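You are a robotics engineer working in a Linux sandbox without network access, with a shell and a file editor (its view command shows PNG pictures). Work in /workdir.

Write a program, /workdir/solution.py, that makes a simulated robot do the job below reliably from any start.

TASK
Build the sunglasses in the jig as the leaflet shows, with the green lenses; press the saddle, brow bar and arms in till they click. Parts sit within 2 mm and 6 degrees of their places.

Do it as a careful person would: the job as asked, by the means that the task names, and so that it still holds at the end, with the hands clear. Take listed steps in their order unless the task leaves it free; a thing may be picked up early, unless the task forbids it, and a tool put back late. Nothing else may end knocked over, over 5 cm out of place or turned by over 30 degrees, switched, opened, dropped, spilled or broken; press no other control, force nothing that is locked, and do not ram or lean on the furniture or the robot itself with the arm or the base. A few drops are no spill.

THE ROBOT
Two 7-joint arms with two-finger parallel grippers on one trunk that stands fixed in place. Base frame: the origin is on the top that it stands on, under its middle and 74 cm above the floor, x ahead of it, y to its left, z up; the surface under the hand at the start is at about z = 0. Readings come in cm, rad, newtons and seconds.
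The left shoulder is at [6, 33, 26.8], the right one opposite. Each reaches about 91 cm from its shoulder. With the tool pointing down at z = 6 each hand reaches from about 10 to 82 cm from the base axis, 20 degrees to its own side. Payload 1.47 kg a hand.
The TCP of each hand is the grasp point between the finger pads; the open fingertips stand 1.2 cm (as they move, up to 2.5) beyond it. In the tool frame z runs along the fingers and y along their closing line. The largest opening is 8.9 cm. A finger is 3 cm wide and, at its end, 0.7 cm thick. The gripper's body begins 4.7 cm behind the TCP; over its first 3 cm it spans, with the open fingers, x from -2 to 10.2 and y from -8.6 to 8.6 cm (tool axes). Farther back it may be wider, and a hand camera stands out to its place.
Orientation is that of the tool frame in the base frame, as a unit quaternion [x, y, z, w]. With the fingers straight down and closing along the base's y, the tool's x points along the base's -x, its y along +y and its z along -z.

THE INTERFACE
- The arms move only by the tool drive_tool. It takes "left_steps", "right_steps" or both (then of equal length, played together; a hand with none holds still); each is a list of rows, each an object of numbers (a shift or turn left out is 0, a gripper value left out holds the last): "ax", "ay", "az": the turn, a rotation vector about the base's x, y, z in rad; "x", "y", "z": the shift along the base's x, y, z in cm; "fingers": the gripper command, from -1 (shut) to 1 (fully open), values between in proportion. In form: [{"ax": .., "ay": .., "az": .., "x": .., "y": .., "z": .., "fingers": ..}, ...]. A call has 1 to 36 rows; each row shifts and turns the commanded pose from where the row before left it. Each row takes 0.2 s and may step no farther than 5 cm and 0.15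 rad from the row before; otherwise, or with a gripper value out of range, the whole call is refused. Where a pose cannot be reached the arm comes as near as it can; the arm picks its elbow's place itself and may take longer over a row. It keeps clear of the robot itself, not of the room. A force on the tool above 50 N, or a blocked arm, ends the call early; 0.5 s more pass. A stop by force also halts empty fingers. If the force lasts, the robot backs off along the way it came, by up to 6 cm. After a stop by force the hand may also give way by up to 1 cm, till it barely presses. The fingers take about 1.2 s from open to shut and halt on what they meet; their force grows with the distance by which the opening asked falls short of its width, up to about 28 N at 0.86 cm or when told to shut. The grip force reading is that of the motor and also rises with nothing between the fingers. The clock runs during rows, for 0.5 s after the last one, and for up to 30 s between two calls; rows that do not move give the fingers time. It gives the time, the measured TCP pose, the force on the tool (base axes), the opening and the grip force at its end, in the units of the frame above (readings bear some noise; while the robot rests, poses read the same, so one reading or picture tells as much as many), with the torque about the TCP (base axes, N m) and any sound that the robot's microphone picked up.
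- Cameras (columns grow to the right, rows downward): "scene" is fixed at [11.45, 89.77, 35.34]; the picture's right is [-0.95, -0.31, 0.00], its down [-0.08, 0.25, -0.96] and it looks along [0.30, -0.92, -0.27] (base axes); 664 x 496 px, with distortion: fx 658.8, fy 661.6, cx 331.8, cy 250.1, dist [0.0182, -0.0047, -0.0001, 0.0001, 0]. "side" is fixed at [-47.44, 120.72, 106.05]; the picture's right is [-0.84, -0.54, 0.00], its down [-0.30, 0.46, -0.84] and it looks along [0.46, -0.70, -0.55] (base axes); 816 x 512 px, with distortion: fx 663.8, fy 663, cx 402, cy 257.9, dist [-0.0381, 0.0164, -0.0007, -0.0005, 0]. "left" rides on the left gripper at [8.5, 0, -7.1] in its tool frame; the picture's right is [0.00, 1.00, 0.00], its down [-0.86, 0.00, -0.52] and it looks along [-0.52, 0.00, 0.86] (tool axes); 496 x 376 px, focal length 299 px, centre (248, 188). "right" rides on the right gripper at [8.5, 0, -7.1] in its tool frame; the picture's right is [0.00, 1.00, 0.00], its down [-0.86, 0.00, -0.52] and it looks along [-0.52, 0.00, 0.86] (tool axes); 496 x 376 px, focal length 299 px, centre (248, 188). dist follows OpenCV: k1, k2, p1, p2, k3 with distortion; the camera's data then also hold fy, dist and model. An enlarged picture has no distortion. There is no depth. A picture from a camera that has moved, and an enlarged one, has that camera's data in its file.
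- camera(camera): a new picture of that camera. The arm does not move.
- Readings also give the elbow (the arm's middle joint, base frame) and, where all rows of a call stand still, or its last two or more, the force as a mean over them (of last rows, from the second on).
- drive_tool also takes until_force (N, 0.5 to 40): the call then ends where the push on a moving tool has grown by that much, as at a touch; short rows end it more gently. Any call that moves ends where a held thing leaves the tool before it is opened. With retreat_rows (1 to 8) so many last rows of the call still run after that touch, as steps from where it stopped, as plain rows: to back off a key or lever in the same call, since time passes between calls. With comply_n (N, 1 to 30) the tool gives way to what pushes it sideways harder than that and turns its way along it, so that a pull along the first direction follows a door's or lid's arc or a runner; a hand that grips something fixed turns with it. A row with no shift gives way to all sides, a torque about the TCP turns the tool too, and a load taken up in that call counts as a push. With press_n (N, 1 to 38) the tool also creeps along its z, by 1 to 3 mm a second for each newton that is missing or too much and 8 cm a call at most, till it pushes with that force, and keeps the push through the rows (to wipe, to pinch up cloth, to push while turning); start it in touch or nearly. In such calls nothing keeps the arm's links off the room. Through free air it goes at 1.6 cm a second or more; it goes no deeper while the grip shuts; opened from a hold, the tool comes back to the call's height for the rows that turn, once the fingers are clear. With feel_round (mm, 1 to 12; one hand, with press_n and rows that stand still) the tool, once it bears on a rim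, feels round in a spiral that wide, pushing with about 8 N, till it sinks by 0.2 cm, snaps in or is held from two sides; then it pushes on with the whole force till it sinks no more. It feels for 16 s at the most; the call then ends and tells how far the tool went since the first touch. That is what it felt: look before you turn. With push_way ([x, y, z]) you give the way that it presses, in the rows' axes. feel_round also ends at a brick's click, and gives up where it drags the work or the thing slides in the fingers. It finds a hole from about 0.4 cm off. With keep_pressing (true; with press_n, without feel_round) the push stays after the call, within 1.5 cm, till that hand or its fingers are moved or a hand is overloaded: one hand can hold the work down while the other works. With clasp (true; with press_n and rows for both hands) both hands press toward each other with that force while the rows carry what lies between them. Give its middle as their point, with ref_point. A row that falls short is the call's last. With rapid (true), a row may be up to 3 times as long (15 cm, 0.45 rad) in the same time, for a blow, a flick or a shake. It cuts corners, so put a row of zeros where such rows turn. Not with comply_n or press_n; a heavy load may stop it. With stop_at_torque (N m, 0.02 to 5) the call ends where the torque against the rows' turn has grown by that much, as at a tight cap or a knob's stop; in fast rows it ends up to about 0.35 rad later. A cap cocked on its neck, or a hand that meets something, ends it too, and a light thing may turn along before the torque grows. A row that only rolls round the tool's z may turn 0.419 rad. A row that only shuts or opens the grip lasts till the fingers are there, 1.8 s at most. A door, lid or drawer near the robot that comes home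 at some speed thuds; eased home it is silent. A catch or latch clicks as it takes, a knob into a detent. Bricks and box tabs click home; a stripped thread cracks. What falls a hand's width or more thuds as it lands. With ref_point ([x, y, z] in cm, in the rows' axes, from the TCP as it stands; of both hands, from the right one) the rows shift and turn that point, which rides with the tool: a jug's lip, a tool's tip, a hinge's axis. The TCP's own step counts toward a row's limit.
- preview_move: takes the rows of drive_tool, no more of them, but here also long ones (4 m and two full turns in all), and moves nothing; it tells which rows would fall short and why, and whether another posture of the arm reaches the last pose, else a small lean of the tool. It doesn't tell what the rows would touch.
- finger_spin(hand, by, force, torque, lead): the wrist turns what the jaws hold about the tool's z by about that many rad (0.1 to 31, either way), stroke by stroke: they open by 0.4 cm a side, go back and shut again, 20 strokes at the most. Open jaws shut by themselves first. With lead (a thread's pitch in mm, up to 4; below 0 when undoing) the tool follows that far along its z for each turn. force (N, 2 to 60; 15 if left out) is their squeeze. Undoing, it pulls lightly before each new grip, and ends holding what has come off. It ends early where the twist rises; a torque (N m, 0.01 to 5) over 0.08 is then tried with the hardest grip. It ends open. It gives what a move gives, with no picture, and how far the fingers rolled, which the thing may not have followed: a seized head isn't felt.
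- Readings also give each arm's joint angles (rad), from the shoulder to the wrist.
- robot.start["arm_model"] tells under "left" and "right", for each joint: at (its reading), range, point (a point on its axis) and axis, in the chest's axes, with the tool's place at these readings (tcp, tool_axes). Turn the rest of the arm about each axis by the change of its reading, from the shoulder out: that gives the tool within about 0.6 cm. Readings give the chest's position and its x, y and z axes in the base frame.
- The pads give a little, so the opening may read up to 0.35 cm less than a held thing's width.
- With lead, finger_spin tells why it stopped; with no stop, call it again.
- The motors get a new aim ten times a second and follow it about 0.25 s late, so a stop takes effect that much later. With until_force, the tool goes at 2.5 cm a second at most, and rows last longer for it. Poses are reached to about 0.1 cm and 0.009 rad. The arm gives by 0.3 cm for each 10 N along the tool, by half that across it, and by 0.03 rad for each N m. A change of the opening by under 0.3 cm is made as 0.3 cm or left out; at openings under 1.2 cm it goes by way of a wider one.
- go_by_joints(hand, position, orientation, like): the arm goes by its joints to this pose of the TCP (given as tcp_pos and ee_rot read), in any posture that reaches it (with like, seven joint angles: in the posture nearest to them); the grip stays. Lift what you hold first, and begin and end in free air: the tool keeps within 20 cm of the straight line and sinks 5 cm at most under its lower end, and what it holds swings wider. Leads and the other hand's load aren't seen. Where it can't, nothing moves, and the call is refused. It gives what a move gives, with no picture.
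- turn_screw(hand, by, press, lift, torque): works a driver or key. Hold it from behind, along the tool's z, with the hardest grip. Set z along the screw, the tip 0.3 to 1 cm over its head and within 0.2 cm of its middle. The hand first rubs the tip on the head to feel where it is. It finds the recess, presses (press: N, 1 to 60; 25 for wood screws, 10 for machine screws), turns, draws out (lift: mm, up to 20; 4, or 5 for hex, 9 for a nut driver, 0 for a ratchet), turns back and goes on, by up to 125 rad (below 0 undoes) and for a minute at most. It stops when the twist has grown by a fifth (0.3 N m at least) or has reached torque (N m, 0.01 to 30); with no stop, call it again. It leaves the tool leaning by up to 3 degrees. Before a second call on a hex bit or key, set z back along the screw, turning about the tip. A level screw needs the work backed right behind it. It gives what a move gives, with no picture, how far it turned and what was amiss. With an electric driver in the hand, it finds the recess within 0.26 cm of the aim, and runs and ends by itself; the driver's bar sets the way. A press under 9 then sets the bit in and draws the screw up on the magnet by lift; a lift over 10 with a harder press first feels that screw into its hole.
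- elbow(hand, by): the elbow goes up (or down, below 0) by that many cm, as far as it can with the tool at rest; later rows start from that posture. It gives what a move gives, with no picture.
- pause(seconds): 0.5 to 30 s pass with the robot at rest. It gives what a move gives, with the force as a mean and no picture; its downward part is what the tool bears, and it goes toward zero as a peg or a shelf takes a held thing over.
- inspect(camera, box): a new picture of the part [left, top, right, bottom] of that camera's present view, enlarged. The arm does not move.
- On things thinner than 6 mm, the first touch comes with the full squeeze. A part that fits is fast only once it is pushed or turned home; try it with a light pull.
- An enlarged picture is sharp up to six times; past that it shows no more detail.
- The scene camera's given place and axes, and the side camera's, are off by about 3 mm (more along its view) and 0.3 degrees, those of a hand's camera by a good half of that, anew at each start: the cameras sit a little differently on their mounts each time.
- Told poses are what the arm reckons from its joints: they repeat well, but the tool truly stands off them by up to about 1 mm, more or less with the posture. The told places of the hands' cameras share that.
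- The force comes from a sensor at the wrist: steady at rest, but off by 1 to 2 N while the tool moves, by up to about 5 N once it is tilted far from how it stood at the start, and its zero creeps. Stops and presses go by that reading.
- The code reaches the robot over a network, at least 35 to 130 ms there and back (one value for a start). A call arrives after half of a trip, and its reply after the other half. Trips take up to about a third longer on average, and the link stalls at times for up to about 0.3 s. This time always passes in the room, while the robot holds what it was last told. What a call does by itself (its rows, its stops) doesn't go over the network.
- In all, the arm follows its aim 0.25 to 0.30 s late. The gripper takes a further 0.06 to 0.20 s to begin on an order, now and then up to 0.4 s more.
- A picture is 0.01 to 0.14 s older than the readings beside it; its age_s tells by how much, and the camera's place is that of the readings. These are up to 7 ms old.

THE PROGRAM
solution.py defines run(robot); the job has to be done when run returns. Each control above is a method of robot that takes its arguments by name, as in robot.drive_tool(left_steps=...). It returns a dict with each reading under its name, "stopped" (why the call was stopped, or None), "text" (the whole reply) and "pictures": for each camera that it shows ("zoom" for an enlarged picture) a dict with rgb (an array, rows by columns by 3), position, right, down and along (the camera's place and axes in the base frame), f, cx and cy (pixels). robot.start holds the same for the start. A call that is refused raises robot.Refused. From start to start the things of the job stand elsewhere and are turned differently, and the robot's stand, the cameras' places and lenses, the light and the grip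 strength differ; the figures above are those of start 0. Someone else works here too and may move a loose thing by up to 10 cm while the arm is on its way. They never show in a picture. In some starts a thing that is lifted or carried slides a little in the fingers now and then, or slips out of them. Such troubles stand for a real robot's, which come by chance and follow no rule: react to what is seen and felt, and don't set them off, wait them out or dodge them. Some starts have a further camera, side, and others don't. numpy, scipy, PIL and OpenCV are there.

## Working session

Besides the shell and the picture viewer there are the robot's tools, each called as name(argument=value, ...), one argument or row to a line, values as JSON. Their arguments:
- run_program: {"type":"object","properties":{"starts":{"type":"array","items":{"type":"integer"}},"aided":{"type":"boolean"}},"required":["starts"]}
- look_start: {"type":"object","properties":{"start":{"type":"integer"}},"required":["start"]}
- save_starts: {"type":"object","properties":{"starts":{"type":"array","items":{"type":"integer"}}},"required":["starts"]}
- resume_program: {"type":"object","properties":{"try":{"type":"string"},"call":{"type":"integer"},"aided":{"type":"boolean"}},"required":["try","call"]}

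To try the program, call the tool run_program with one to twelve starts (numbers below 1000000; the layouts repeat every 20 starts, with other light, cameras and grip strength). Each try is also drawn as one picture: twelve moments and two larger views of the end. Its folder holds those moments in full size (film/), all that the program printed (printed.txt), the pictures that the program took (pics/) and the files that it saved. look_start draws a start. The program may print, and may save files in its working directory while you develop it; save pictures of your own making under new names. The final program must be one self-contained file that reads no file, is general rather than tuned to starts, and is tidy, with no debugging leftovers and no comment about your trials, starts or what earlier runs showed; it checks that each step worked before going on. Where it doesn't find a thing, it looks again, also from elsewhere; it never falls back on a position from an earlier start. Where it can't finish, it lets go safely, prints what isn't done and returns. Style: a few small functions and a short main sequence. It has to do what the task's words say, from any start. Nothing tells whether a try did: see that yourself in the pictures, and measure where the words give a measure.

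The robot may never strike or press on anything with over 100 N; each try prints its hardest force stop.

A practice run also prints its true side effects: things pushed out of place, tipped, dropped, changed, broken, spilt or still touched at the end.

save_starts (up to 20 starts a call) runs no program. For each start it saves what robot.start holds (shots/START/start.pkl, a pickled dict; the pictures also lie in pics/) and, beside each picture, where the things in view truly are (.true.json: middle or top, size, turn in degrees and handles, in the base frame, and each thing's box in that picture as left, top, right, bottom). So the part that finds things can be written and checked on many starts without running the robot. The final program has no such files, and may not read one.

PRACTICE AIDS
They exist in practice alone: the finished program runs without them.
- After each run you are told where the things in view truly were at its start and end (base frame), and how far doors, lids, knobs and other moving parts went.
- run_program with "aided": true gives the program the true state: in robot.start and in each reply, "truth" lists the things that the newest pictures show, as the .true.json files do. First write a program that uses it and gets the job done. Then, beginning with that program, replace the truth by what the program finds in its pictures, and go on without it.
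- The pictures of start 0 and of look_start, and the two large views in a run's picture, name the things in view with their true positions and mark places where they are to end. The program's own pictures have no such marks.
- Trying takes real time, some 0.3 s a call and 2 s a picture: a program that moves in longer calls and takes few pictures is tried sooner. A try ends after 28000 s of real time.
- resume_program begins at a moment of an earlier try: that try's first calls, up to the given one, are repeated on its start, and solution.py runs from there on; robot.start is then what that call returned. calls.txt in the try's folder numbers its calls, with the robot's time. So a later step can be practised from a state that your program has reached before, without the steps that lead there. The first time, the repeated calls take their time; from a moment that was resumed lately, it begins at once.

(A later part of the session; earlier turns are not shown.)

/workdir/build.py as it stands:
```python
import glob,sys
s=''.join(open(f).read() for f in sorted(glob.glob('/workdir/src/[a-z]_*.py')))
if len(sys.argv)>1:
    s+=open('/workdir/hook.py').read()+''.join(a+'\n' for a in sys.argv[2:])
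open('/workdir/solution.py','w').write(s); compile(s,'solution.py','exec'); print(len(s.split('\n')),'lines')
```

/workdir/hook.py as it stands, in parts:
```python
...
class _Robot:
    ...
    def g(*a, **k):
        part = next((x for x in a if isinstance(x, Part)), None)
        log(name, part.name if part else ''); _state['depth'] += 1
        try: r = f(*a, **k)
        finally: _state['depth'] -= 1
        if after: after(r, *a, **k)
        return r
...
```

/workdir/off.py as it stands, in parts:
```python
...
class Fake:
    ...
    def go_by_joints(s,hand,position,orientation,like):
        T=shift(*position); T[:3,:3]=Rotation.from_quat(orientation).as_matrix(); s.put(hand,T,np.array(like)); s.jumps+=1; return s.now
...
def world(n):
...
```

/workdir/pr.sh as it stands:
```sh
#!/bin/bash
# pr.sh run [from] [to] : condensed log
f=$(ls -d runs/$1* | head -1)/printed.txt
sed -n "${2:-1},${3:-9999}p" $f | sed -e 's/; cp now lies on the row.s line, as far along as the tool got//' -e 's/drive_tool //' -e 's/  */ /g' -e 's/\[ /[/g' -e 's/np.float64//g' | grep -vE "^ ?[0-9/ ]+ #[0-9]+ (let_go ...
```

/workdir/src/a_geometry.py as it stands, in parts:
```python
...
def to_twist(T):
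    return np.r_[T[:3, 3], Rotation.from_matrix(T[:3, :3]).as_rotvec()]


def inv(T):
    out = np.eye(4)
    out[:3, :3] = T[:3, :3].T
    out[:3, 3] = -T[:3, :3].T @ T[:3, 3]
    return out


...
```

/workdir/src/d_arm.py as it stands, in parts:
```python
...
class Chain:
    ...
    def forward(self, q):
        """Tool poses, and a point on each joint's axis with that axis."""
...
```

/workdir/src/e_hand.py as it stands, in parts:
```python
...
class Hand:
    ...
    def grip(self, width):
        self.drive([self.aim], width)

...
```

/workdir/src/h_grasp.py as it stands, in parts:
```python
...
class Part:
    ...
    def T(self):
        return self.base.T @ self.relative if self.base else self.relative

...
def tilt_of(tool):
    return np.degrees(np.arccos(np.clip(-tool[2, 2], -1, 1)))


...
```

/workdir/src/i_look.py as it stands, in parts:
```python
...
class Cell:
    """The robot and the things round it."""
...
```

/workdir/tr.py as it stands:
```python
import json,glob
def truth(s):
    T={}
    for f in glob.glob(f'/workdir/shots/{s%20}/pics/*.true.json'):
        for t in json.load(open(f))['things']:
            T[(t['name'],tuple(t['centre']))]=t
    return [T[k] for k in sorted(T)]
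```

run_program(
  starts=[101,106,112,115],
)

```text
start 101: the program ran to its end; ended at 416 s after 374 calls; force stops 0; side effects: temple is still touched; picture: runs/036_start101/film.png
truly, at the start (base frame, cm): frame front middle [31.7, 36.1, 3.1], turned -54.0 degrees; green lens middle [24.4, -18.5, 3.4], turned -97.0 degrees; green lens middle [35.9, -19.8, 3.4], turned -97.0 degrees; nose saddle middle [43.5, 34.8, 1.5], turned -19.0 degrees; brow bar middle [37.7, 26.4, 2.9], turned -100.0 degrees; temple arm middle [31.8, -29.6, 3.2], turned -97.0 degrees; temple arm middle [31.1, -35.7, 3.2], turned -97.0 degrees; yellow lens middle [41.6, -20.5, 3.4], turned -97.0 degrees; left sunglasses parts board middle [37.2, 26.5, 2.1], turned -100.0 degrees; yellow lens middle [30.1, -19.1, 3.4], turned -97.0 degrees; sunglasses leaflet middle [63.0, 11.0, 13.3], turned -89.0 degrees; right sunglasses parts board middle [32.2, -27.6, 2.1], turned -97.0 degrees; frame jig middle [35.9, 0.5, 2.9], turned -90.0 degrees
truly, at the end (base frame, cm): frame front middle [30.4, 0.6, 3.7], turned -90.0 degrees; green lens middle [29.9, -2.9, 4.1], turned -90.0 degrees; green lens middle [29.8, 4.0, 4.1], turned 90.0 degrees; nose saddle middle [30.2, 0.6, 4.2], turned -88.0 degrees; brow bar middle [29.9, 0.6, 5.9], turned -90.0 degrees; temple arm middle [31.7, -29.6, 3.2], turned -96.0 degrees; temple arm middle [52.6, -21.4, 22.2], turned -84.0 degrees; yellow lens middle [41.5, -20.4, 3.4], turned -96.0 degrees; yellow lens middle [30.0, -19.1, 3.4], turned -96.0 degrees; right sunglasses parts board middle [32.1, -27.6, 2.1], turned -96.0 degrees; frame jig middle [35.9, 0.5, 2.9], turned -90.0 degrees; sunglasses leaflet middle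 [63.0, 11.0, 13.3], turned -89.0 degrees; left sunglasses parts board middle [37.2, 26.5, 2.1], turned -100.0 degrees
  1.95] -> [ 60.28 -26.83  39.76] [-0.55 -0.38  0.63  2.29 -1.13  0.25  1.5 ]
  405/ 428 #269   REFUSED go_by_joints it found no way there; nothing moved [ 46.56 -21.94  21.  ] [-0.7  -0.44  0.66  2.6  -1.83 -0.38  1.95] -> [ 58.11 -26.27  43.24] [-0.62 -0.51  0.78  2.25 -0.96  0.49  1.61]
  405/ 429 #269   REFUSED go_by_joints it found no way there; nothing moved [ 46.56 -21.94  21.  ] [-0.7  -0.44  0.66  2.6  -1.83 -0.38  1.95] -> [ 56.31 -34.76  37.48] [-0.62 -0.51  0.59  2.43 -1.19  0.32  0.49]
  405/ 429 #269   REFUSED go_by_joints it found no way there; nothing moved [ 46.56 -21.94  21.  ] [-0.7  -0.44  0.66  2.6  -1.83 -0.38  1.95] -> [ 56.41 -32.56  31.8 ] [-0.7  -0.46  0.66  2.48 -1.28  0.15  1.95]
  405/ 429 #269   REFUSED go_by_joints it found no way there; nothing moved [ 46.56 -21.94  21.  ] [-0.7  -0.44  0.66  2.6  -1.83 -0.38  1.95] -> [ 57.5  -39.58  41.87] [-0.56 -0.45  0.46  2.32 -1.02  0.4   0.5 ]
  405/ 429 #269   REFUSED go_by_joints it found no way there; nothing moved [ 46.56 -21.94  21.  ] [-0.7  -0.44  0.66  2.6  -1.83 -0.38  1.95] -> [ 60.44 -27.94  39.6 ] [-0.6  -0.38  0.66  2.29 -1.12  0.25  1.47]
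  405/ 430 #269   REFUSED go_by_joints it found no way there; nothing moved [ 46.56 -21.94  21.  ] [-0.7  -0.44  0.66  2.6  -1.83 -0.38  1.95] -> [ 58.39 -27.66  42.71] [-0.68 -0.51  0.82  2.25 -0.96  0.49  1.58]
  405/ 430 #269   REFUSED go_by_joints it found no way there; nothing moved [ 46.56 -21.94  21.  ] [-0.7  -0.44  0.66  2.6  -1.83 -0.38  1.95] -> [ 55.75 -27.48  38.56] [-0.29 -0.49  0.39  2.44 -1.28  0.28  0.65]
  405/ 430 #269   REFUSED go_by_joints it found no way there; nothing moved [ 46.56 -21.94  21.  ] [-0.7  -0.44  0.66  2.6  -1.83 -0.38  1.95] -> [ 56.41 -32.56  31.8 ] [-0.7  -0.46  0.66  2.48 -1.28  0.15  1.95]
  405/ 431 #269   REFUSED go_by_joints it found no way there; nothing moved [ 46.56 -21.94  21.  ] [-0.7  -0.44  0.66  2.6  -1.83 -0.38  1.95] -> [ 57.88 -31.95  42.5 ] [-0.2  -0.43  0.24  2.32 -1.11  0.37  0.67]
  405/ 431 #269   REFUSED go_by_joints it found no way there; nothing moved [ 46.56 -21.94  21.  ] [-0.7  -0.44  0.66  2.6  -1.83 -0.38  1.95] -> [ 60.16 -26.32  39.99] [-0.53 -0.38  0.61  2.29 -1.14  0.25  1.51]
  405/ 431 #269   REFUSED go_by_joints it found no way there; nothing moved [ 46.56 -21.94  21.  ] [-0.7  -0.44  0.66  2.6  -1.83 -0.38  1.95] -> [ 57.9  -25.62  43.66] [-0.59 -0.51  0.76  2.25 -0.97  0.49  1.63]
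Trouble: the right arm found no way
  405/ 431 #269  END [1, 1, 1, 1, 1, 0, 0]

start 106: the program ran to its end; ended at 537 s after 408 calls; force stops 0; side effects: temple is still touched; picture: runs/036_start106/film.png
truly, at the start (base frame, cm): frame front middle [30.9, 39.1, 3.1], turned -87.0 degrees; green lens middle [26.2, -6.6, 3.4], turned -103.0 degrees; green lens middle [37.6, -9.1, 3.4], turned -103.0 degrees; nose saddle middle [49.1, 33.5, 1.5], turned 99.0 degrees; brow bar middle [38.3, 39.5, 2.9], turned -87.0 degrees; temple arm middle [32.5, -18.4, 3.2], turned -103.0 degrees; temple arm middle [31.2, -24.4, 3.2], turned -103.0 degrees; yellow lens middle [43.2, -10.3, 3.4], turned -103.0 degrees; left sunglasses parts board middle [37.8, 39.5, 2.1], turned -87.0 degrees; yellow lens middle [31.9, -7.8, 3.4], turned -103.0 degrees; right sunglasses parts board middle [33.1, -16.5, 2.1], turned -103.0 degrees; sunglasses leaflet middle [62.9, 15.2, 13.3], turned -91.0 degrees; frame jig middle [35.9, 10.5, 2.9], turned -90.0 degrees
truly, at the end (base frame, cm): frame front middle [30.4, 10.5, 3.7], turned -90.0 degrees; green lens middle [29.9, 7.1, 4.1], turned -90.0 degrees; green lens middle [29.9, 14.0, 4.1], turned 90.0 degrees; nose saddle middle [30.2, 10.6, 4.2], turned -88.0 degrees; brow bar middle [29.9, 10.5, 5.9], turned -90.0 degrees; temple arm middle [32.5, -18.4, 3.2], turned -102.0 degrees; temple arm middle [48.5, -4.7, 23.3], turned -80.0 degrees; yellow lens middle [43.2, -10.3, 3.4], turned -103.0 degrees; yellow lens middle [31.9, -7.8, 3.4], turned -102.0 degrees; right sunglasses parts board middle [33.0, -16.4, 2.1], turned -102.0 degrees; frame jig middle [35.9, 10.5, 2.9], turned -90.0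 degrees; sunglasses leaflet middle [62.9, 15.2, 13.3], turned -91.0 degrees; left sunglasses parts board middle [37.8, 39.5, 2.1], turned -87.0 degrees
.28 -0.3   0.63  2.5  -1.78 -0.34 -0.76] -> [ 58.95 -20.38  40.53] [-0.17 -0.33  0.43  2.25 -0.99  0.4  -1.19]
  534/ 554 #323   REFUSED go_by_joints it found no way there; nothing moved [42.41 -5.28 22.71] [-0.28 -0.3   0.63  2.5  -1.78 -0.34 -0.76] -> [ 52.44 -10.    44.52] [-0.02 -0.41  0.56  2.15 -0.71  0.67 -1.21]
  534/ 554 #323   REFUSED go_by_joints it found no way there; nothing moved [42.41 -5.28 22.71] [-0.28 -0.3   0.63  2.5  -1.78 -0.34 -0.76] -> [ 56.67 -18.17  37.49] [-0.31 -0.41  0.61  2.34 -1.12  0.34 -1.35]
  534/ 555 #323   REFUSED go_by_joints it found no way there; nothing moved [42.41 -5.28 22.71] [-0.28 -0.3   0.63  2.5  -1.78 -0.34 -0.76] -> [ 54.94 -24.52  37.63] [-0.31 -0.43  0.61  2.3  -0.79  0.66 -1.35]
  534/ 555 #323   REFUSED go_by_joints it found no way there; nothing moved [42.41 -5.28 22.71] [-0.28 -0.3   0.63  2.5  -1.78 -0.34 -0.76] -> [ 54.32 -12.84  32.19] [-0.28 -0.36  0.63  2.41 -1.25  0.18 -0.76]
  534/ 555 #323   REFUSED go_by_joints it found no way there; nothing moved [42.41 -5.28 22.71] [-0.28 -0.3   0.63  2.5  -1.78 -0.34 -0.76] -> [ 59.19 -23.19  41.41] [-0.27 -0.36  0.49  2.24 -0.96  0.42 -1.25]
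  534/ 556 #323   REFUSED go_by_joints it found no way there; nothing moved [42.41 -5.28 22.71] [-0.28 -0.3   0.63  2.5  -1.78 -0.34 -0.76] -> [ 53.03 -12.09  44.77] [-0.12 -0.43  0.62  2.15 -0.69  0.68 -1.26]
  534/ 556 #323   REFUSED go_by_joints it found no way there; nothing moved [42.41 -5.28 22.71] [-0.28 -0.3   0.63  2.5  -1.78 -0.34 -0.76] -> [ 56.03 -15.61  36.71] [-0.22 -0.38  0.56  2.35 -1.15  0.32 -1.31]
  534/ 556 #323   REFUSED go_by_joints it found no way there; nothing moved [42.41 -5.28 22.71] [-0.28 -0.3   0.63  2.5  -1.78 -0.34 -0.76] -> [ 54.77 -22.25  37.36] [-0.22 -0.41  0.56  2.3  -0.81  0.64 -1.31]
  534/ 556 #323   REFUSED go_by_joints it found no way there; nothing moved [42.41 -5.28 22.71] [-0.28 -0.3   0.63  2.5  -1.78 -0.34 -0.76] -> [ 54.32 -12.84  32.19] [-0.28 -0.36  0.63  2.41 -1.25  0.18 -0.76]
  534/ 557 #323   REFUSED go_by_joints it found no way there; nothing moved [42.41 -5.28 22.71] [-0.28 -0.3   0.63  2.5  -1.78 -0.34 -0.76] -> [ 58.95 -20.38  40.53] [-0.17 -0.33  0.43  2.25 -0.99  0.4  -1.19]
  534/ 557 #323   REFUSED go_by_joints it found no way there; nothing moved [42.41 -5.28 22.71] [-0.28 -0.3   0.63  2.5  -1.78 -0.34 -0.76] -> [ 52.44 -10.    44.52] [-0.02 -0.41  0.56  2.15 -0.71  0.67 -1.21]
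Trouble: the right arm found no way
  534/ 557 #323  END [1, 1, 1, 1, 1, 0, 0]

start 112: the program ran to its end; ended at 658 s after 373 calls; force stops 0; side effects: none; picture: runs/036_start112/film.png
truly, at the start (base frame, cm): frame front middle [37.4, 17.9, 1.0], turned -148.0 degrees; green lens middle [24.7, -24.3, 3.4], turned -75.0 degrees; green lens middle [35.9, -21.2, 3.4], turned -75.0 degrees; nose saddle middle [26.6, 26.6, 1.5], turned 157.0 degrees; brow bar middle [30.1, 30.4, 2.9], turned -64.0 degrees; temple arm middle [35.8, -31.8, 3.2], turned -75.0 degrees; temple arm middle [37.4, -37.7, 3.2], turned -75.0 degrees; yellow lens middle [41.5, -19.6, 3.4], turned -75.0 degrees; yellow lens middle [30.3, -22.7, 3.4], turned -75.0 degrees; right sunglasses parts board middle [35.4, -29.8, 2.1], turned -75.0 degrees; frame jig middle [35.9, 0.5, 2.9], turned -90.0 degrees; sunglasses leaflet middle [62.6, 1.5, 13.3], turned -91.0 degrees; left sunglasses parts board middle [29.7, 30.2, 2.1], turned -64.0 degrees
truly, at the end (base frame, cm): frame front middle [30.5, 0.5, 3.7], turned -90.0 degrees; green lens middle [30.0, 4.0, 4.1], turned 90.0 degrees; green lens middle [29.9, -2.9, 4.1], turned -90.0 degrees; nose saddle middle [30.2, 0.6, 4.2], turned -88.0 degrees; brow bar middle [25.3, 11.2, 0.4], turned -143.0 degrees; temple arm middle [35.7, -31.8, 3.2], turned -74.0 degrees; temple arm middle [37.4, -37.8, 3.2], turned -74.0 degrees; yellow lens middle [30.2, -22.8, 3.4], turned -74.0 degrees; yellow lens middle [41.4, -19.6, 3.4], turned -74.0 degrees; left sunglasses parts board middle [29.7, 30.2, 2.1], turned -64.0 degrees; right sunglasses parts board middle [35.3, -29.8, 2.1], turned -74.0 degrees
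93] jig [-0.03 -0.01 -0.03  0.06] 0.66/170 0.61/106 | 0.70/53 0.64/217
  430/ 505 #263   seen d037_bar [0.27, 0.11] NONE
  430/ 505 #263  !!!!! TROUBLE the brow bar is not seen where it should be
Trouble: the brow bar is not seen where it should be
  430/ 505 #263  survey 
  442/ 519 #270   jig [ 35.9    0.35 -90.16] L [ 29.58  30.12 -64.09] R [ 35.24 -29.99 -74.32] leaf [53.  1. -2.] -59.0 74.0
  442/ 519 #270  ===== brow bar state 270
  442/ 519 #270  carry brow bar
  453/ 530 #274   observer right [180. 360.] 180 tilt 40
  453/ 532 #276   meas d038_bar [0.6] moved [-0.07 -0.06 -0.55  0.86 -0.01  0.39] vs seat [ 0.   -0.02  6.21  0.71  0.09  0.49] jig [-0.05 -0.01  0.01  0.1 ] 0.70/277 0.64/46 | 0.71/51 0.59/199
  453/ 532 #276  insert brow bar
  456/ 538 #280   seen d039_bar [0.28, 0.15] NONE
  456/ 538 #280  !!!!! TROUBLE the brow bar is not seen where it should be
Trouble: the brow bar is not seen where it should be
  456/ 538 #280  survey 
  460/ 543 #282   >> go_by_joints {} heard: thud | stopped (left hand): the held thing left the tool; cp is now the measured one [32.55  8.65 30.27] [-0.3 -0.1  0.1]
  471/ 551 #287   jig [ 35.91   0.35 -90.23] L [ 29.64  30.13 -64.16] R [ 35.23 -29.99 -74.36] leaf [53.  1. -2.] -59.0 74.0
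  471/ 551 #287  ===== brow bar state 287
  471/ 551 #287  locate brow bar
  477/ 558 #293   seen d040_bar [0.0, 0.1] NONE
  483/ 563 #297   seen d041_bar [0.0, 0.0] NONE
  492/ 570 #303   seen d042_bar [0.0, 0.02] NONE
  499/ 574 #307   seen d043_bar [0.0, 0.0] NONE
  518/ 587 #314   seen d044_bar [0.0, 0.19] NONE
  536/ 598 #320   seen d045_bar [0.0, 0.0] NONE
  547/ 606 #325   seen d046_bar [0.0, 0.21] NONE
  558/ 612 #330  !!!!! TROUBLE the right hand has no view of a place
Trouble: the right hand has no view of a place
  558/ 612 #330  survey 
  564/ 617 #333   jig [ 35.91   0.36 -90.23] L [ 29.63  30.1  -64.22] R [ 35.24 -29.96 -74.34] leaf [53.  1. -2.] -59.0 74.0
  564/ 617 #333  ===== brow bar state 333
  564/ 617 #333  locate brow bar
  572/ 624 #339   seen d047_bar [0.0, 0.13] NONE
  578/ 630 #343   seen d048_bar [0.0, 0.07] NONE
  586/ 637 #349   seen d049_bar [0.0, 0.12] NONE
  605/ 649 #356   seen d050_bar [0.0, 0.21] NONE
  623/ 661 #362   seen d051_bar [0.0, 0.0] NONE
  635/ 670 #366   seen d052_bar [0.0, 0.0] NONE
  652/ 680 #372  !!!!! TROUBLE the right hand has no view of a place
Trouble: the right hand has no view of a place
Not done: brow bar, temple arm, temple arm
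  658/ 682 #373  END [1, 1, 1, 1, 0, 0, 0]

start 115: the program ran to its end; ended at 287 s after 182 calls; force stops 0; side effects: none; picture: runs/036_start115/film.png
truly, at the start (base frame, cm): frame front middle [30.3, 37.9, 3.1], turned -96.0 degrees; green lens middle [28.1, -15.5, 3.4], turned -86.0 degrees; green lens middle [39.6, -14.7, 3.4], turned -86.0 degrees; nose saddle middle [32.4, 19.6, 0.6], turned 54.0 degrees; brow bar middle [36.0, 34.4, 2.9], turned -93.0 degrees; temple arm middle [37.4, -25.0, 3.2], turned -86.0 degrees; temple arm middle [37.9, -31.2, 3.2], turned -86.0 degrees; left sunglasses parts board middle [35.5, 34.5, 2.1], turned -93.0 degrees; yellow lens middle [33.9, -15.1, 3.4], turned -86.0 degrees; yellow lens middle [45.4, -14.3, 3.4], turned -86.0 degrees; frame jig middle [35.9, 5.5, 2.9], turned -90.0 degrees; right sunglasses parts board middle [37.4, -23.0, 2.1], turned -86.0 degrees; sunglasses leaflet middle [62.9, 5.5, 13.3], turned -90.0 degrees
truly, at the end (base frame, cm): frame front middle [30.5, 5.6, 3.7], turned -90.0 degrees; green lens middle [29.9, 9.0, 4.1], turned 90.0 degrees; green lens middle [30.0, 2.1, 4.1], turned -90.0 degrees; nose saddle middle [36.5, 18.3, 0.6], turned 53.0 degrees; brow bar middle [36.0, 34.4, 2.9], turned -93.0 degrees; temple arm middle [37.3, -25.1, 3.2], turned -86.0 degrees; temple arm middle [37.8, -31.2, 3.2], turned -86.0 degrees; yellow lens middle [33.7, -15.1, 3.4], turned -86.0 degrees; yellow lens middle [45.3, -14.3, 3.4], turned -86.0 degrees; left sunglasses parts board middle [35.5, 34.5, 2.1], turned -93.0 degrees; right sunglasses parts board middle [37.3, -23.0, 2.1], turned -86.0 degrees; frame jig middle [35.9, 5.5, 2.9], turned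 -90.0 degrees
03  0.    0.14 -0.34  0.01] jig [-0.01 -0.01 -0.01 -0.16] 0.71/44 0.62/86 | 0.74/139 0.63/67
  208/ 215 #136   let_go green lens
  212/ 220 #141  meas d020_lens [0.69] moved [-0.03  0.11 -0.01  0.48  0.39  0.06] vs seat [ 0.    0.08 -0.01  0.55  0.05 -0.01] jig [ 0.01 -0.    0.   -0.1 ] 0.68/46 0.66/94 | 0.73/201 0.63/147
  212/ 220 #141  ===== nose saddle state 141
  212/ 220 #141  locate nose saddle
  226/ 228 #148   seen d021_saddle [0.83] (array([32.43, 19.58,  0.71]), 'low 0.08', array([-0.  ,  0.02, -0.04,  0.09, -0.05, -0.02]))
  226/ 228 #148  plan_pick nose saddle
  226/ 232 #148    left grasp 16 w2.58 open 3.28 tilt 0
  237/ 238 #152  coverage 0.00 d022_ready
  237/ 238 #152  !!!!! TROUBLE the nose saddle is no longer where it was seen
Trouble: the nose saddle is no longer where it was seen
  237/ 238 #152  survey 
  244/ 243 #157   jig [ 35.97   5.59 -90.1 ] L [ 35.49  34.55 -93.52] R [ 37.3  -22.98 -85.91] leaf [54.  5.  2.] -54.0 74.0
  244/ 243 #157  ===== nose saddle state 157
  244/ 243 #157  locate nose saddle
  250/ 249 #161   seen d023_saddle [0.0, 0.35] NONE
  259/ 255 #167   seen d024_saddle [0.0, 0.81] (array([36.48, 18.28,  0.7 ]), 'low 0.05', '')
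  259/ 255 #167  plan_pick nose saddle
  259/ 256 #167  !!!!! TROUBLE there is no room to grip the nose saddle
Trouble: there is no room to grip the nose saddle
  259/ 256 #167  survey 
  263/ 260 #170   jig [ 35.97   5.57 -90.07] L [ 35.47  34.54 -93.51] R [ 37.3  -22.98 -85.94] leaf [53.  6. -2.] -54.0 74.0
  263/ 260 #170  ===== nose saddle state 170
  263/ 260 #170  locate nose saddle
  269/ 264 #174   seen d025_saddle [0.8] (array([36.51, 18.3 ,  0.72]), 'low 0.08', array([ 0.04, -0.02, -0.01,  0.15, -0.24,  1.01]))
  269/ 264 #174  plan_pick nose saddle
  269/ 264 #174  !!!!! TROUBLE there is no room to grip the nose saddle
Trouble: there is no room to grip the nose saddle
  269/ 264 #174  survey 
  274/ 268 #177   jig [ 35.96   5.54 -90.06] L [ 35.49  34.51 -93.5 ] R [ 37.3 -23.  -85.9] leaf [54.  5.  2.] -54.0 74.0
  274/ 268 #177  ===== nose saddle state 177
  274/ 268 #177  locate nose saddle
  281/ 272 #181   seen d026_saddle [0.8] (array([36.5 , 18.35,  0.7 ]), 'low 0.06', array([ 0.04,  0.03,  0.04, -0.4 ,  0.19,  0.05]))
  281/ 272 #181  plan_pick nose saddle
  281/ 273 #181  !!!!! TROUBLE there is no room to grip the nose saddle
Trouble: there is no room to grip the nose saddle
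Not done: nose saddle, brow bar, temple arm, temple arm
  286/ 276 #182  END [1, 1, 1, 0, 0, 0, 0]
```

```bash
cd /workdir; W=200 ./pr.sh 036_start101 | grep -vE "settle|observer|width|coverage" | awk '/REFUSED/{n++; if(n>4) next} {print}' | head -90
```

```text
 0/ 0 #0 survey 
 4/ 4 #4 jig [35.87 0.46 -89.92] L [37.1 26.47 -100.14] R [32.1 -27.7 -96.45] leaf [54. 11. 2.] -59.0 75.0
 4/ 4 #4 calibrate 
 35/ 24 #18 mounts [-0.03 -0.07 -0.21 0.06 0.1 -0.02] [0.11 -0.11 0.07 0.16 -0.05 0.04]
 35/ 24 #18 survey 
 35/ 26 #20 jig [35.72 0.53 -89.82] L [37. 26.49 -100.05] R [31.94 -27.59 -96.59] leaf [54. 11. -2.] -59.0 74.0
 35/ 26 #20 stock_take 
 40/ 29 #22 green [(-8.9), (2.8)]
 53/ 39 #29 seen d001_front [0.0, 0.63] (array([31.64, 36.05, 3.13]), 'low 1.23', '')
 64/ 48 #35 seen d002_saddle [0.0, 0.79] (array([43.38, 34.72, 1.55]), 'low 1.24', '')
 64/ 48 #35 ===== frame front state 35
 70/ 52 #39 seen d003_front [0.65] (array([31.68, 36.12, 3.15]), 'low 1.25', array([-0.03, 0.08, 0.02, 0.18, 0.11, 0.02]))
 70/ 53 #39 left grasp 1 w0.69 open 2.09 tilt 0
 91/ 83 #53 meas d005_front [0.59] moved [-0.02 -0.04 0. 0.68 0.01 0.18] vs seat [-0.03 -0.09 6.4 0.7 0.03 0.09] jig [-0.01 0.08 0.05 0.07] 0.72/270 0.62/219
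 95/ 92 #57 meas d006_front [0.52] moved [0.05 0.01 0.01 0.12 -0.09 -0.02] vs seat [0.03 0. 0.98 0.37 0.01 0.11] jig [-0.01 0.03 0.02 -0.05] 0.76/172 0.64/187
 98/ 100 #61 >> {'until_force': 3} stopped in row 4 (left hand): FORCE [29.93 0.61 6.18] [-0.2 0.2 -0.3]
 100/ 105 #63 meas d007_front [0.38, 0.2] moved [-0.01 0.02 0.02 -0.09 0.05 0.01] vs seat [-0.01 0.02 -0.03 0.16 0.07 0.11] jig [-0.01 0.02 0.01 0.01] 0.76/158 0.60/174
 106/ 113 #68 meas d008_front [0.45, 0.45] moved [0.01 0.02 -0.01 0.3 0.01 -0.01] vs seat [0.01 0.03 -0.03 0.44 0.04 0.15] jig [-0. 0. -0.01 -0.04] 0.71/271 0.59/166
 106/ 113 #68 ===== green lens state 68
 119/ 122 #76 seen d009_lens [0.69] (array([24.21, -18.48, 3.4 ]), 'low 1.50', array([0. , 0.11, 0.01, -0.44, 0.16, -0.21]))
 119/ 123 #76 right grasp 1 w0.22 open 1.62 tilt 0
 143/ 146 #90 meas d011_lens [0.72] moved [-0.02 0.07 0.07 0.06 -0.26 -0.74] vs seat [0.07 0.15 9.26 0.1 -0.34 -0.96] jig [-0. -0.01 -0.06 0.14] 0.72/359 | 0.63/138
 147/ 152 #94 meas d012_lens [0.54] moved [0.02 -0.03 0.02 -0.68 -0.51 0.26] vs seat [0.02 -0.05 3.73 -0.56 -0.48 0.65] jig [-0. -0.01 -0.01 -0.05] 0.81/12 0.69/146 | 0.63/152 0.51/130
 148/ 158 #96 >> {'until_force': 3} stopped in row 13 (right hand): FORCE [29.84 -2.91 6.76] [-0.3 -0.7 0.6]
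 152/ 159 #98 meas d013_lens [0.72] moved [-0.07 -0.03 -0.05 -0.44 0.87 -0.32] vs seat [-0.06 -0.01 0.01 -0.59 0.94 -0.31] jig [-0. -0. 0.03 -0.12] 0.62/39 0.69/117 | 0.70/185 0.65/50
 156/ 164 #103 meas d014_lens [0.67] moved [0.03 0.07 -0.04 1.42 -0.57 0.25] vs seat [-0.04 0.07 -0.03 0.94 0.42 -0.23] jig [0.01 0.03 0.02 -0.08] 0.56/35 0.56/97 | 0.76/149 0.67/181
 156/ 164 #103 ===== green lens state 103
 168/ 172 #110 seen d015_lens [0.65] (array([35.64, -19.67, 3.39]), 'low 1.49', array([-0.12, -0.01, -0. , -0.84, -0.18, 0.44]))
 168/ 172 #110 right grasp 0 w0.22 open 1.62 tilt 1
 193/ 196 #124 meas d017_lens [0.66] moved [-0.02 -0.06 0.08 0.41 0.47 -0.82] vs seat [0. -0.13 9.29 0.08 0.52 -0.96] jig [-0.01 -0.03 -0.02 0.01] 0.74/268 | 0.58/230
 196/ 201 #128 meas d018_lens [0.71] moved [0.05 -0.08 0.07 -0.37 -0.68 -1.58] vs seat [0.08 -0.13 3.72 -0.55 -0.9 -1.61] jig [0.03 0. -0.01 0.08] 0.39/12 0.70/141 | 0.59/153 0.59/92
 199/ 207 #131 >> {'until_force': 3} stopped in row 9 (right hand): FORCE [29.76 3.92 8.22] [0.2 -0.2 0.2]
 201/ 212 #132 >> {'press_n': 6.3} [29.76 4.02 8.05] [-1.4 -2.5 7.8]
 204/ 215 #133 >> {'press_n': 1.3} [29.74 3.93 7.98] [1.7 0.9 1.2]
 205/ 216 #135 meas d019_lens [0.62] moved [-0. 0.09 -0.11 0.99 0.4 1.71] vs seat [0.02 0.03 1.24 1.27 0.28 1.43] jig [-0.05 0. 0.05 -0.17] 0.61/70 0.65/110 | 0.63/240 0.64/91
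 210/ 223 #140 meas d020_lens [0.68] moved [0.01 -0.01 0.04 -0.54 -0.36 -0.07] vs seat [-0.07 0.07 3.68 -0.45 -0.53 0.1 ] jig [0.02 -0.02 -0.01 0.04] 0.39/14 0.72/135 | 0.61/148 0.53/98
 213/ 231 #144 >> {'until_force': 3} stopped in row 13 (right hand): FORCE [29.79 3.98 6.75] [-0.5 -0.4 0.5]
 216/ 233 #146 meas d021_lens [0.7] moved [-0.01 -0.02 -0.02 -0.68 -0.08 -0.13] vs seat [0.02 -0.05 0.02 -0.07 -0.34 0.12] jig [-0.01 0.01 0.01 -0.03] 0.63/51 0.66/87 | 0.70/133 0.65/72
 220/ 237 #151 meas d022_lens [0.53] moved [-0.02 0.09 -0.02 0.88 0.21 0.58] vs seat [-0. 0.05 -0.01 0.69 -0.09 0.65] jig [0.02 0. 0.01 -0.06] 0.62/52 0.69/106 | 0.70/185 0.64/154
 220/ 237 #151 ===== nose saddle state 151
 236/ 247 #159 seen d023_saddle [0.78] (array([43.45, 34.75, 1.57]), 'low 1.26', array([0.06, 0.04, -0.04, -0.12, -0.28, 0.08]))
 236/ 247 #159 left grasp 0 w1.02 open 2.42 tilt 17
 260/ 267 #175 meas d025_saddle [0.7] moved [0.01 -0.07 0. -0.65 -0.85 1.33] vs seat [-0.06 0.69 6.55 -0.95 -0.64 1.29] jig [-0.02 0. -0.05 0.16] 0.69/206 0.77/109 | 0.62/142 0.57/94
 263/ 271 #179 meas d026_saddle [0.72] moved [-0.01 -0. -0. 0.25 0.17 -0.84] vs seat [-0.12 0.67 1.03 0.49 0.39 -0.97] jig [-0. 0. -0. -0.08] 0.75/60 0.70/69 | 0.67/85 0.61/158
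 265/ 275 #182 >> {'until_force': 3} stopped in row 4 (left hand): FORCE [32.51 0.5 6.86] [0.8 1.4 0.6]
 267/ 277 #184 meas d027_saddle [0.46, 0.0] moved [-0.01 -0.03 -0.03 -2.76 -0.61 4.87] vs seat [0.04 -0. 0.1 -2.59 -0.8 4.83] jig [0.01 0.01 0.03 -0.01] 0.76/55 0.66/62 | 0.50/3 0.53/73
 272/ 280 #187 press nose saddle
 284/ 291 #197 >> {'press_n': 15.0} [29.26 0.49 8.4 ] [1.8 -2.3 14.1]
 286/ 297 #198 >> {'press_n': 26.0} heard: snap [29.87 0.75 7.87] [0.6 -2.9 26.9]
 288/ 299 #199 >> {'press_n': 1.0} stopped in row 4 (right hand): the held thing left the tool; cp is now the measured one [29.52 0.54 8.37] [-2.4 -0.8 3.1]
 304/ 309 #206 meas d028_saddle [0.68] moved [-0.05 0.08 -0.05 2.3 1.13 -3.77] vs seat [-0.01 0. 0.03 -0.28 0.22 1.11] jig [0.02 0.01 0.01 0.15] 0.73/4 0.79/44 | 0.74/105 0.66/94
 304/ 309 #206 ===== brow bar state 206
 309/ 312 #210 seen d029_bar [0.58] (array([37.63, 26.44, 2.88]), 'low 1.97', array([-0.07, 0.12, 0.03, -0.73, 0.07, 0.09]))
 309/ 312 #210 left grasp 0 w0.70 open 2.10 tilt 1
 332/ 334 #224 meas d031_bar [0.7] moved [-0.06 -0.04 0.06 1.81 0.03 0.08] vs seat [-0.02 -0.03 6.79 1.64 -0.08 -0. ] jig [-0. -0.02 -0.04 -0.12] 0.65/286 0.55/49 | 0.73/17 0.65/118
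 336/ 340 #228 meas d032_bar [0.58] moved [0.03 0. 0.01 0.28 0.06 0.11] vs seat [0.06 -0. 1.3 0.55 -0.12 -0.03] jig [-0.01 -0.03 0.02 0.07] 0.72/208 0.65/106 | 0.65/18 0.61/216
 342/ 349 #234 >> {'until_force': 3} stopped in row 5 (left hand): FORCE [30.04 0.57 8.26] [-0.2 0.5 0.9]
 343/ 351 #236 meas d033_bar [0.52] moved [-0.01 0.02 -0.01 0.55 -0.06 0.08] vs seat [-0.02 0.05 0.17 0.72 0.17 -0.2 ] jig [-0.02 -0. -0.01 0.04] 0.74/181 0.62/110 | 0.65/16 0.45/204
 348/ 357 #239 press brow bar
 358/ 367 #247 >> {'press_n': 14.8} heard: snap [29.3 0.5 8.91] [2.8 0.7 12.5]
 361/ 370 #248 >> {'press_n': 1.0} [28.94 0.61 9.08] [-1. -1.7 2.7]
 380/ 381 #255 meas d034_bar [0.63] moved [0.03 -0.18 -0.18 -1.44 0.06 0.27] vs seat [-0. 0. 0.04 -0.55 0.13 0.04] jig [0.01 0.02 -0.08 -0. ] 0.66/377 0.64/281 | 0.69/243 0.60/213
 380/ 381 #255 ===== temple arm state 255
 387/ 386 #259 seen d035_arm [0.76] (array([30.95, -35.71, 3.13]), 'low 1.69', array([0.03, -0.02, 0.01, -0.64, 0.28, 0.4 ]))
 387/ 388 #259 right grasp 5 w0.44 open 1.84 tilt 1
 403/ 400 #268 REFUSED go_by_joints it found no way there; nothing moved [25.84 -35.04 13.15] [-1.33 -0.53 0.93 2.65 -2.62 -0.91 2.43] -> [51.55 -17.12 26.51] [-0.27 -0.38 0.47 2.57 -1.31 -0.02 1.61]
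 403/ 400 #268 REFUSED go_by_joints it found no way there; nothing moved [25.84 -35.04 13.15] [-1.33 -0.53 0.93 2.65 -2.62 -0.91 2.43] -> [54.83 -26.14 32. ] [-0.27 -0.41 0.47 2.46 -0.91 0.41 1.61]
 405/ 402 #269 REFUSED go_by_joints it found no way there; nothing moved [46.56 -21.94 21. ] [-0.7 -0.44 0.66 2.6 -1.83 -0.38 1.95] -> [49.81 -14. 24.69] [0.16 -0.31 0.28 2.54 -0.78 0.33 1.29]
 405/ 402 #269 REFUSED go_by_joints it found no way there; nothing moved [46.56 -21.94 21. ] [-0.7 -0.44 0.66 2.6 -1.83 -0.38 1.95] -> [56.41 -32.56 31.8 ] [-0.7 -0.46 0.66 2.48 -1.28 0.15 1.95]
 405/ 405 #269 !!!!! TROUBLE the right arm found no way
Trouble: the right arm found no way
 405/ 405 #269 survey 
Trouble: the right arm found no way
 405/ 410 #269 survey 
Trouble: the right arm found no way
 405/ 414 #269 survey 
Trouble: the right arm found no way
Not done: temple arm, temple arm
 405/ 418 #269 put_down temple arm
Trouble: the right arm found no way
 405/ 423 #269 survey 
Trouble: the right arm found no way
 405/ 427 #269 survey 
Trouble: the right arm found no way
 405/ 431 #269 END [1, 1, 1, 1, 1, 0, 0]
```

```bash
cd /workdir; grep -c . runs/036_start101/calls.txt; tail -3 runs/036_start101/calls.txt; python build.py dev "$(cat <<'E'
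def run(robot):
    cell = Cell(robot); h = cell.hands[1]; h.aim = h.T
    home, q0 = h.T, h.joints
    print(home[:3,3], q0, h.width)
    def attempt(q, back=True):
        q = np.array(q); T = h.chain.forward(q)[0][0]
        try:
            robot.go_by_joints(hand='right', position=T[:3,3].tolist(), orientation=Rotation.from_matrix(T[:3,:3]).as_quat().tolist(), like=q.tolist())
            print('OK ', T[:3,3], 'tilt %.0f' % tilt_of(T), q)
            if back: attempt(q0, False)
        except robot.Refused as e: print('NO ', T[:3,3], 'tilt %.0f' % tilt_of(T), q)
    for q6 in -0.25, -0.1, 0.1, 0.3, 0.6:
        attempt(np.r_[q0[:5], q6, q0[6]])
    for q5 in -1.5, -1.0, -0.5:
        attempt(np.r_[q0[:4], q5, q0[5:]])
    for q4 in 2.45, 2.3, 2.1:
        attempt(np.r_[q0[:3], q4, q0[4:]])
    attempt([-0.7,-0.44,0.66,2.9,-1.83,-0.38,1.95])
    attempt([-0.7,-0.44,0.66,2.9,-1.83,0.38,1.95])
    attempt([-0.7,-0.44,0.66,2.8,-0.5,0.8,1.95])
    attempt([0.2,-0.44,0.0,2.5,0,1.1,1.95])
E
)"
```

```text
269
267 401.5 s drive_tool
268 402.9 s drive_tool
269 404.9 s go_by_joints
1698 lines
```

resume_program(
  try="036_start101",
  call=269,
)

```text
start 101: the program ran to its end; ended at 440 s after 26 calls; force stops 0; side effects: temple is still touched; picture: runs/037_start101/film.png
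truly, at the start (base frame, cm): frame front middle [31.7, 36.1, 3.1], turned -54.0 degrees; green lens middle [24.4, -18.5, 3.4], turned -97.0 degrees; green lens middle [35.9, -19.8, 3.4], turned -97.0 degrees; nose saddle middle [43.5, 34.8, 1.5], turned -19.0 degrees; brow bar middle [37.7, 26.4, 2.9], turned -100.0 degrees; temple arm middle [31.8, -29.6, 3.2], turned -97.0 degrees; temple arm middle [31.1, -35.7, 3.2], turned -97.0 degrees; yellow lens middle [41.6, -20.5, 3.4], turned -97.0 degrees; left sunglasses parts board middle [37.2, 26.5, 2.1], turned -100.0 degrees; yellow lens middle [30.1, -19.1, 3.4], turned -97.0 degrees; sunglasses leaflet middle [63.0, 11.0, 13.3], turned -89.0 degrees; right sunglasses parts board middle [32.2, -27.6, 2.1], turned -97.0 degrees; frame jig middle [35.9, 0.5, 2.9], turned -90.0 degrees
truly, at the end (base frame, cm): frame front middle [30.4, 0.6, 3.7], turned -90.0 degrees; green lens middle [29.9, -2.9, 4.1], turned -90.0 degrees; green lens middle [29.8, 4.0, 4.1], turned 90.0 degrees; nose saddle middle [30.2, 0.6, 4.2], turned -88.0 degrees; brow bar middle [29.9, 0.6, 5.9], turned -90.0 degrees; temple arm middle [31.7, -29.6, 3.2], turned -96.0 degrees; temple arm middle [52.7, -21.4, 22.2], turned -84.0 degrees; yellow lens middle [41.5, -20.4, 3.4], turned -96.0 degrees; yellow lens middle [30.0, -19.1, 3.4], turned -96.0 degrees; right sunglasses parts board middle [32.1, -27.6, 2.1], turned -96.0 degrees; frame jig middle [35.9, 0.5, 2.9], turned -90.0 degrees; sunglasses leaflet middle [63.0, 11.0, 13.3], turned -89.0 degrees; left sunglasses parts board middle [37.2, 26.5, 2.1], turned -100.0 degrees
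[ 46.56 -21.91  21.02] [-0.71 -0.44  0.67  2.6  -1.84 -0.39  1.95] 0.43
OK  [ 48.37 -24.97  21.15] tilt 46 [-0.71 -0.44  0.67  2.6  -1.84 -0.25  1.95]
OK  [ 46.59 -21.95  21.06] tilt 44 [-0.71 -0.44  0.67  2.6  -1.84 -0.39  1.95]
OK  [ 50.   -28.44  21.66] tilt 50 [-0.71 -0.44  0.67  2.6  -1.84 -0.1   1.95]
OK  [ 46.59 -21.95  21.06] tilt 44 [-0.71 -0.44  0.67  2.6  -1.84 -0.39  1.95]
OK  [ 51.56 -33.17  22.99] tilt 57 [-0.71 -0.44  0.67  2.6  -1.84  0.1   1.95]
OK  [ 46.59 -21.95  21.06] tilt 44 [-0.71 -0.44  0.67  2.6  -1.84 -0.39  1.95]
OK  [ 52.36 -37.85  25.01] tilt 64 [-0.71 -0.44  0.67  2.6  -1.84  0.3   1.95]
OK  [ 46.59 -21.95  21.06] tilt 44 [-0.71 -0.44  0.67  2.6  -1.84 -0.39  1.95]
NO  [ 52.08 -44.35  29.17] tilt 76 [-0.71 -0.44  0.67  2.6  -1.84  0.6   1.95]
OK  [ 50.09 -20.63  25.03] tilt 51 [-0.71 -0.44  0.67  2.6  -1.5  -0.39  1.95]
OK  [ 46.59 -21.95  21.06] tilt 44 [-0.71 -0.44  0.67  2.6  -1.84 -0.39  1.95]
OK  [ 54.74 -21.94  31.51] tilt 61 [-0.71 -0.44  0.67  2.6  -1.   -0.39  1.95]
OK  [ 46.59 -21.95  21.06] tilt 44 [-0.71 -0.44  0.67  2.6  -1.84 -0.39  1.95]
NO  [ 57.72 -26.79  37.24] tilt 69 [-0.71 -0.44  0.67  2.6  -0.5  -0.39  1.95]
OK  [ 50.78 -20.51  27.7 ] tilt 51 [-0.71 -0.44  0.67  2.45 -1.84 -0.39  1.95]
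OK  [ 46.59 -21.95  21.06] tilt 44 [-0.71 -0.44  0.67  2.6  -1.84 -0.39  1.95]
OK  [ 54.   -18.8   34.99] tilt 59 [-0.71 -0.44  0.67  2.3  -1.84 -0.39  1.95]
OK  [ 46.59 -21.95  21.06] tilt 44 [-0.71 -0.44  0.67  2.6  -1.84 -0.39  1.95]
OK  [ 56.49 -16.21  45.24] tilt 70 [-0.71 -0.44  0.67  2.1  -1.84 -0.39  1.95]
OK  [ 46.59 -21.95  21.06] tilt 44 [-0.71 -0.44  0.67  2.6  -1.84 -0.39  1.95]
OK  [ 35.17 -23.96   9.57] tilt 28 [-0.7  -0.44  0.66  2.9  -1.83 -0.38  1.95]
OK  [ 46.59 -21.95  21.06] tilt 44 [-0.71 -0.44  0.67  2.6  -1.84 -0.39  1.95]
OK  [ 40.65 -42.13  12.25] tilt 53 [-0.7  -0.44  0.66  2.9  -1.83  0.38  1.95]
OK  [ 46.59 -21.95  21.06] tilt 44 [-0.71 -0.44  0.67  2.6  -1.84 -0.39  1.95]
NO  [ 33.84 -45.52  12.6 ] tilt 35 [-0.7  -0.44  0.66  2.8  -0.5   0.8   1.95]
NO  [ 38.6  -26.4   21.48] tilt 1 [ 0.2  -0.44  0.    2.5   0.    1.1   1.95]
```

```bash
cd /workdir; cat > t_r.py <<'E'
from off import *
import re
c=world(1); h=c.hands[1]
def info(tag,a,b):
    s=np.linspace(0,1,30)[:,None]; T=h.chain.forward(a+s*(b-a))[0]; g=T[:,2,:3]; p=T[:,:3,3]
    ang=lambda u,v:np.degrees(np.arccos(np.clip(u@v,-1,1)))
    print(tag,'g end %.0f max %.0f | beyond %.0f | dev %.1f | dist %.0f | xmax %.0f | rot %.0f'%(ang(g[-1],g[0]),ang(g,g[0]).max(),np.minimum(ang(g,g[0]),ang(g,g[-1])).max(),np.linalg.norm(p-(p[0]+s*(p[-1]-p[0])),axis=1).max(),np.linalg.norm(p[-1]-p[0]),p[:,0].max(),np.degrees(np.linalg.norm(to_twist(inv(T[0])@T[-1])[3:]))),b)
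q0=np.array([-0.71,-0.44,0.67,2.6,-1.84,-0.39,1.95])
for l in open('runs/037_start101/printed.txt').read().split('\n')[1:]:
    if l[:2] in('OK','NO'):
        q=np.array(re.findall(r'\[(.*?)\]',l)[1].split(),float)
        if abs(q-q0).max()>.05: info(l[:2],q0,q)
seen=set()
for l in open('runs/036_start101/printed.txt'):
    if 'REFUSED' in l:
        v=re.findall(r'\[(.*?)\]',l)
        if v[3] not in seen and len(seen)<10: seen.add(v[3]); info('NO',np.array(v[1].split(),float),np.array(v[3].split(),float))
info('OK',np.array([-1.33,-0.53,0.93,2.65,-2.62,-0.91,2.43]),q0)
E
python t_r.py
```

```text
OK g end 6 max 6 | beyond 3 | dev 0.1 | dist 4 | xmax 48 | rot 8 [-0.71 -0.44  0.67  2.6  -1.84 -0.25  1.95]
OK g end 13 max 13 | beyond 6 | dev 0.3 | dist 7 | xmax 50 | rot 17 [-0.71 -0.44  0.67  2.6  -1.84 -0.1   1.95]
OK g end 21 max 21 | beyond 10 | dev 0.8 | dist 13 | xmax 51 | rot 28 [-0.71 -0.44  0.67  2.6  -1.84  0.1   1.95]
OK g end 30 max 30 | beyond 14 | dev 1.5 | dist 17 | xmax 52 | rot 40 [-0.71 -0.44  0.67  2.6  -1.84  0.3   1.95]
NO g end 42 max 42 | beyond 21 | dev 3.1 | dist 25 | xmax 52 | rot 57 [-0.71 -0.44  0.67  2.6  -1.84  0.6   1.95]
OK g end 16 max 16 | beyond 7 | dev 0.2 | dist 6 | xmax 50 | rot 19 [-0.71 -0.44  0.67  2.6  -1.5  -0.39  1.95]
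OK g end 38 max 38 | beyond 18 | dev 1.4 | dist 13 | xmax 55 | rot 48 [-0.71 -0.44  0.67  2.6  -1.   -0.39  1.95]
NO g end 59 max 59 | beyond 29 | dev 3.5 | dist 20 | xmax 58 | rot 77 [-0.71 -0.44  0.67  2.6  -0.5  -0.39  1.95]
OK g end 8 max 8 | beyond 4 | dev 0.2 | dist 8 | xmax 51 | rot 9 [-0.71 -0.44  0.67  2.45 -1.84 -0.39  1.95]
OK g end 17 max 17 | beyond 8 | dev 0.6 | dist 16 | xmax 54 | rot 17 [-0.71 -0.44  0.67  2.3  -1.84 -0.39  1.95]
OK g end 28 max 28 | beyond 13 | dev 1.7 | dist 27 | xmax 56 | rot 29 [-0.71 -0.44  0.67  2.1  -1.84 -0.39  1.95]
OK g end 16 max 16 | beyond 8 | dev 0.6 | dist 16 | xmax 46 | rot 17 [-0.7  -0.44  0.66  2.9  -1.83 -0.38  1.95]
OK g end 30 max 30 | beyond 15 | dev 2.2 | dist 23 | xmax 46 | rot 43 [-0.7  -0.44  0.66  2.9  -1.83  0.38  1.95]
NO g end 9 max 9 | beyond 8 | dev 10.4 | dist 28 | xmax 51 | rot 103 [-0.7  -0.44  0.66  2.8  -0.5   0.8   1.95]
NO g end 43 max 43 | beyond 28 | dev 15.7 | dist 9 | xmax 54 | rot 111 [ 0.2  -0.44  0.    2.5   0.    1.1   1.95]
NO g end 54 max 54 | beyond 26 | dev 6.1 | dist 34 | xmax 52 | rot 54 [-0.27 -0.38  0.47  2.57 -1.31 -0.02  1.61]
NO g end 54 max 60 | beyond 26 | dev 11.3 | dist 36 | xmax 56 | rot 61 [-0.27 -0.41  0.47  2.46 -0.91  0.41  1.61]
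NO g end 2 max 9 | beyond 9 | dev 5.1 | dist 9 | xmax 52 | rot 13 [ 0.16 -0.31  0.28  2.54 -0.78  0.33  1.29]
NO g end 19 max 19 | beyond 10 | dev 2.0 | dist 18 | xmax 56 | rot 44 [-0.7  -0.46  0.66  2.48 -1.28  0.15  1.95]
NO g end 19 max 19 | beyond 11 | dev 2.4 | dist 15 | xmax 56 | rot 30 [-0.16 -0.31  0.32  2.45 -1.12  0.08  1.74]
NO g end 3 max 9 | beyond 6 | dev 3.7 | dist 9 | xmax 52 | rot 13 [-0.14 -0.34  0.51  2.55 -0.86  0.24  1.33]
NO g end 9 max 9 | beyond 4 | dev 1.3 | dist 9 | xmax 52 | rot 11 [-0.36 -0.38  0.57  2.57 -1.25 -0.01  1.58]
NO g end 10 max 14 | beyond 6 | dev 4.3 | dist 14 | xmax 55 | rot 39 [-0.36 -0.42  0.57  2.46 -0.88  0.41  1.58]
NO g end 18 max 18 | beyond 10 | dev 2.3 | dist 14 | xmax 57 | rot 30 [-0.28 -0.32  0.44  2.45 -1.08  0.08  1.71]
NO g end 5 max 9 | beyond 6 | dev 3.7 | dist 8 | xmax 52 | rot 15 [-0.29 -0.36  0.66  2.55 -0.81  0.25  1.28]
OK g end 44 max 44 | beyond 21 | dev 2.5 | dist 26 | xmax 46 | rot 45 [-0.71 -0.44  0.67  2.6  -1.84 -0.39  1.95]
```

```bash
cd /workdir; python build.py dev "$(cat <<'E'
def run(robot):
    cell = Cell(robot); h = cell.hands[1]; h.aim = h.T
    home, q0 = h.T, h.joints
    def attempt(q, back=True, like=True):
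        q = np.array(q); T = h.chain.forward(q)[0][0]
        try:
            r = robot.go_by_joints(hand='right', position=T[:3,3].tolist(), orientation=Rotation.from_matrix(T[:3,:3]).as_quat().tolist(), **(dict(like=q.tolist()) if like else {}))
            if back: print('OK ', like, T[:3,3], q, np.array(r['right_joint angles'])); attempt(q0, False)
        except robot.Refused as e: print('NO ' if back else 'NO BACK', like, T[:3,3], q, str(e)[:150])
    L = [[-0.36,-0.38,0.57,2.57,-1.25,-0.01,1.58], [-0.7,-0.46,0.66,2.48,-1.28,0.15,1.95], [0.16,-0.31,0.28,2.54,-0.78,0.33,1.29], [-0.71,-0.44,0.67,2.6,-0.5,-0.39,1.95], [0.2,-0.44,0.0,2.5,0,1.1,1.95]]
    for q in L: attempt(q, like=False)
    for q in [-0.71,-0.44,0.67,2.6,-1.25,-0.39,1.95], [-0.71,-0.44,0.67,2.6,-1.25,-0.2,1.95], [-0.71,-0.44,0.67,2.6,-1.25,-0.01,1.95], [-0.71,-0.44,0.67,2.6,-1.5,0.15,1.95], [-0.36,-0.38,0.57,2.57,-1.84,-0.39,1.58]: attempt(q)
    h.grip(3); robot.pause(seconds=1); print('dropped')
    for q in L: attempt(q)
E
)"
```

```text
1691 lines
```

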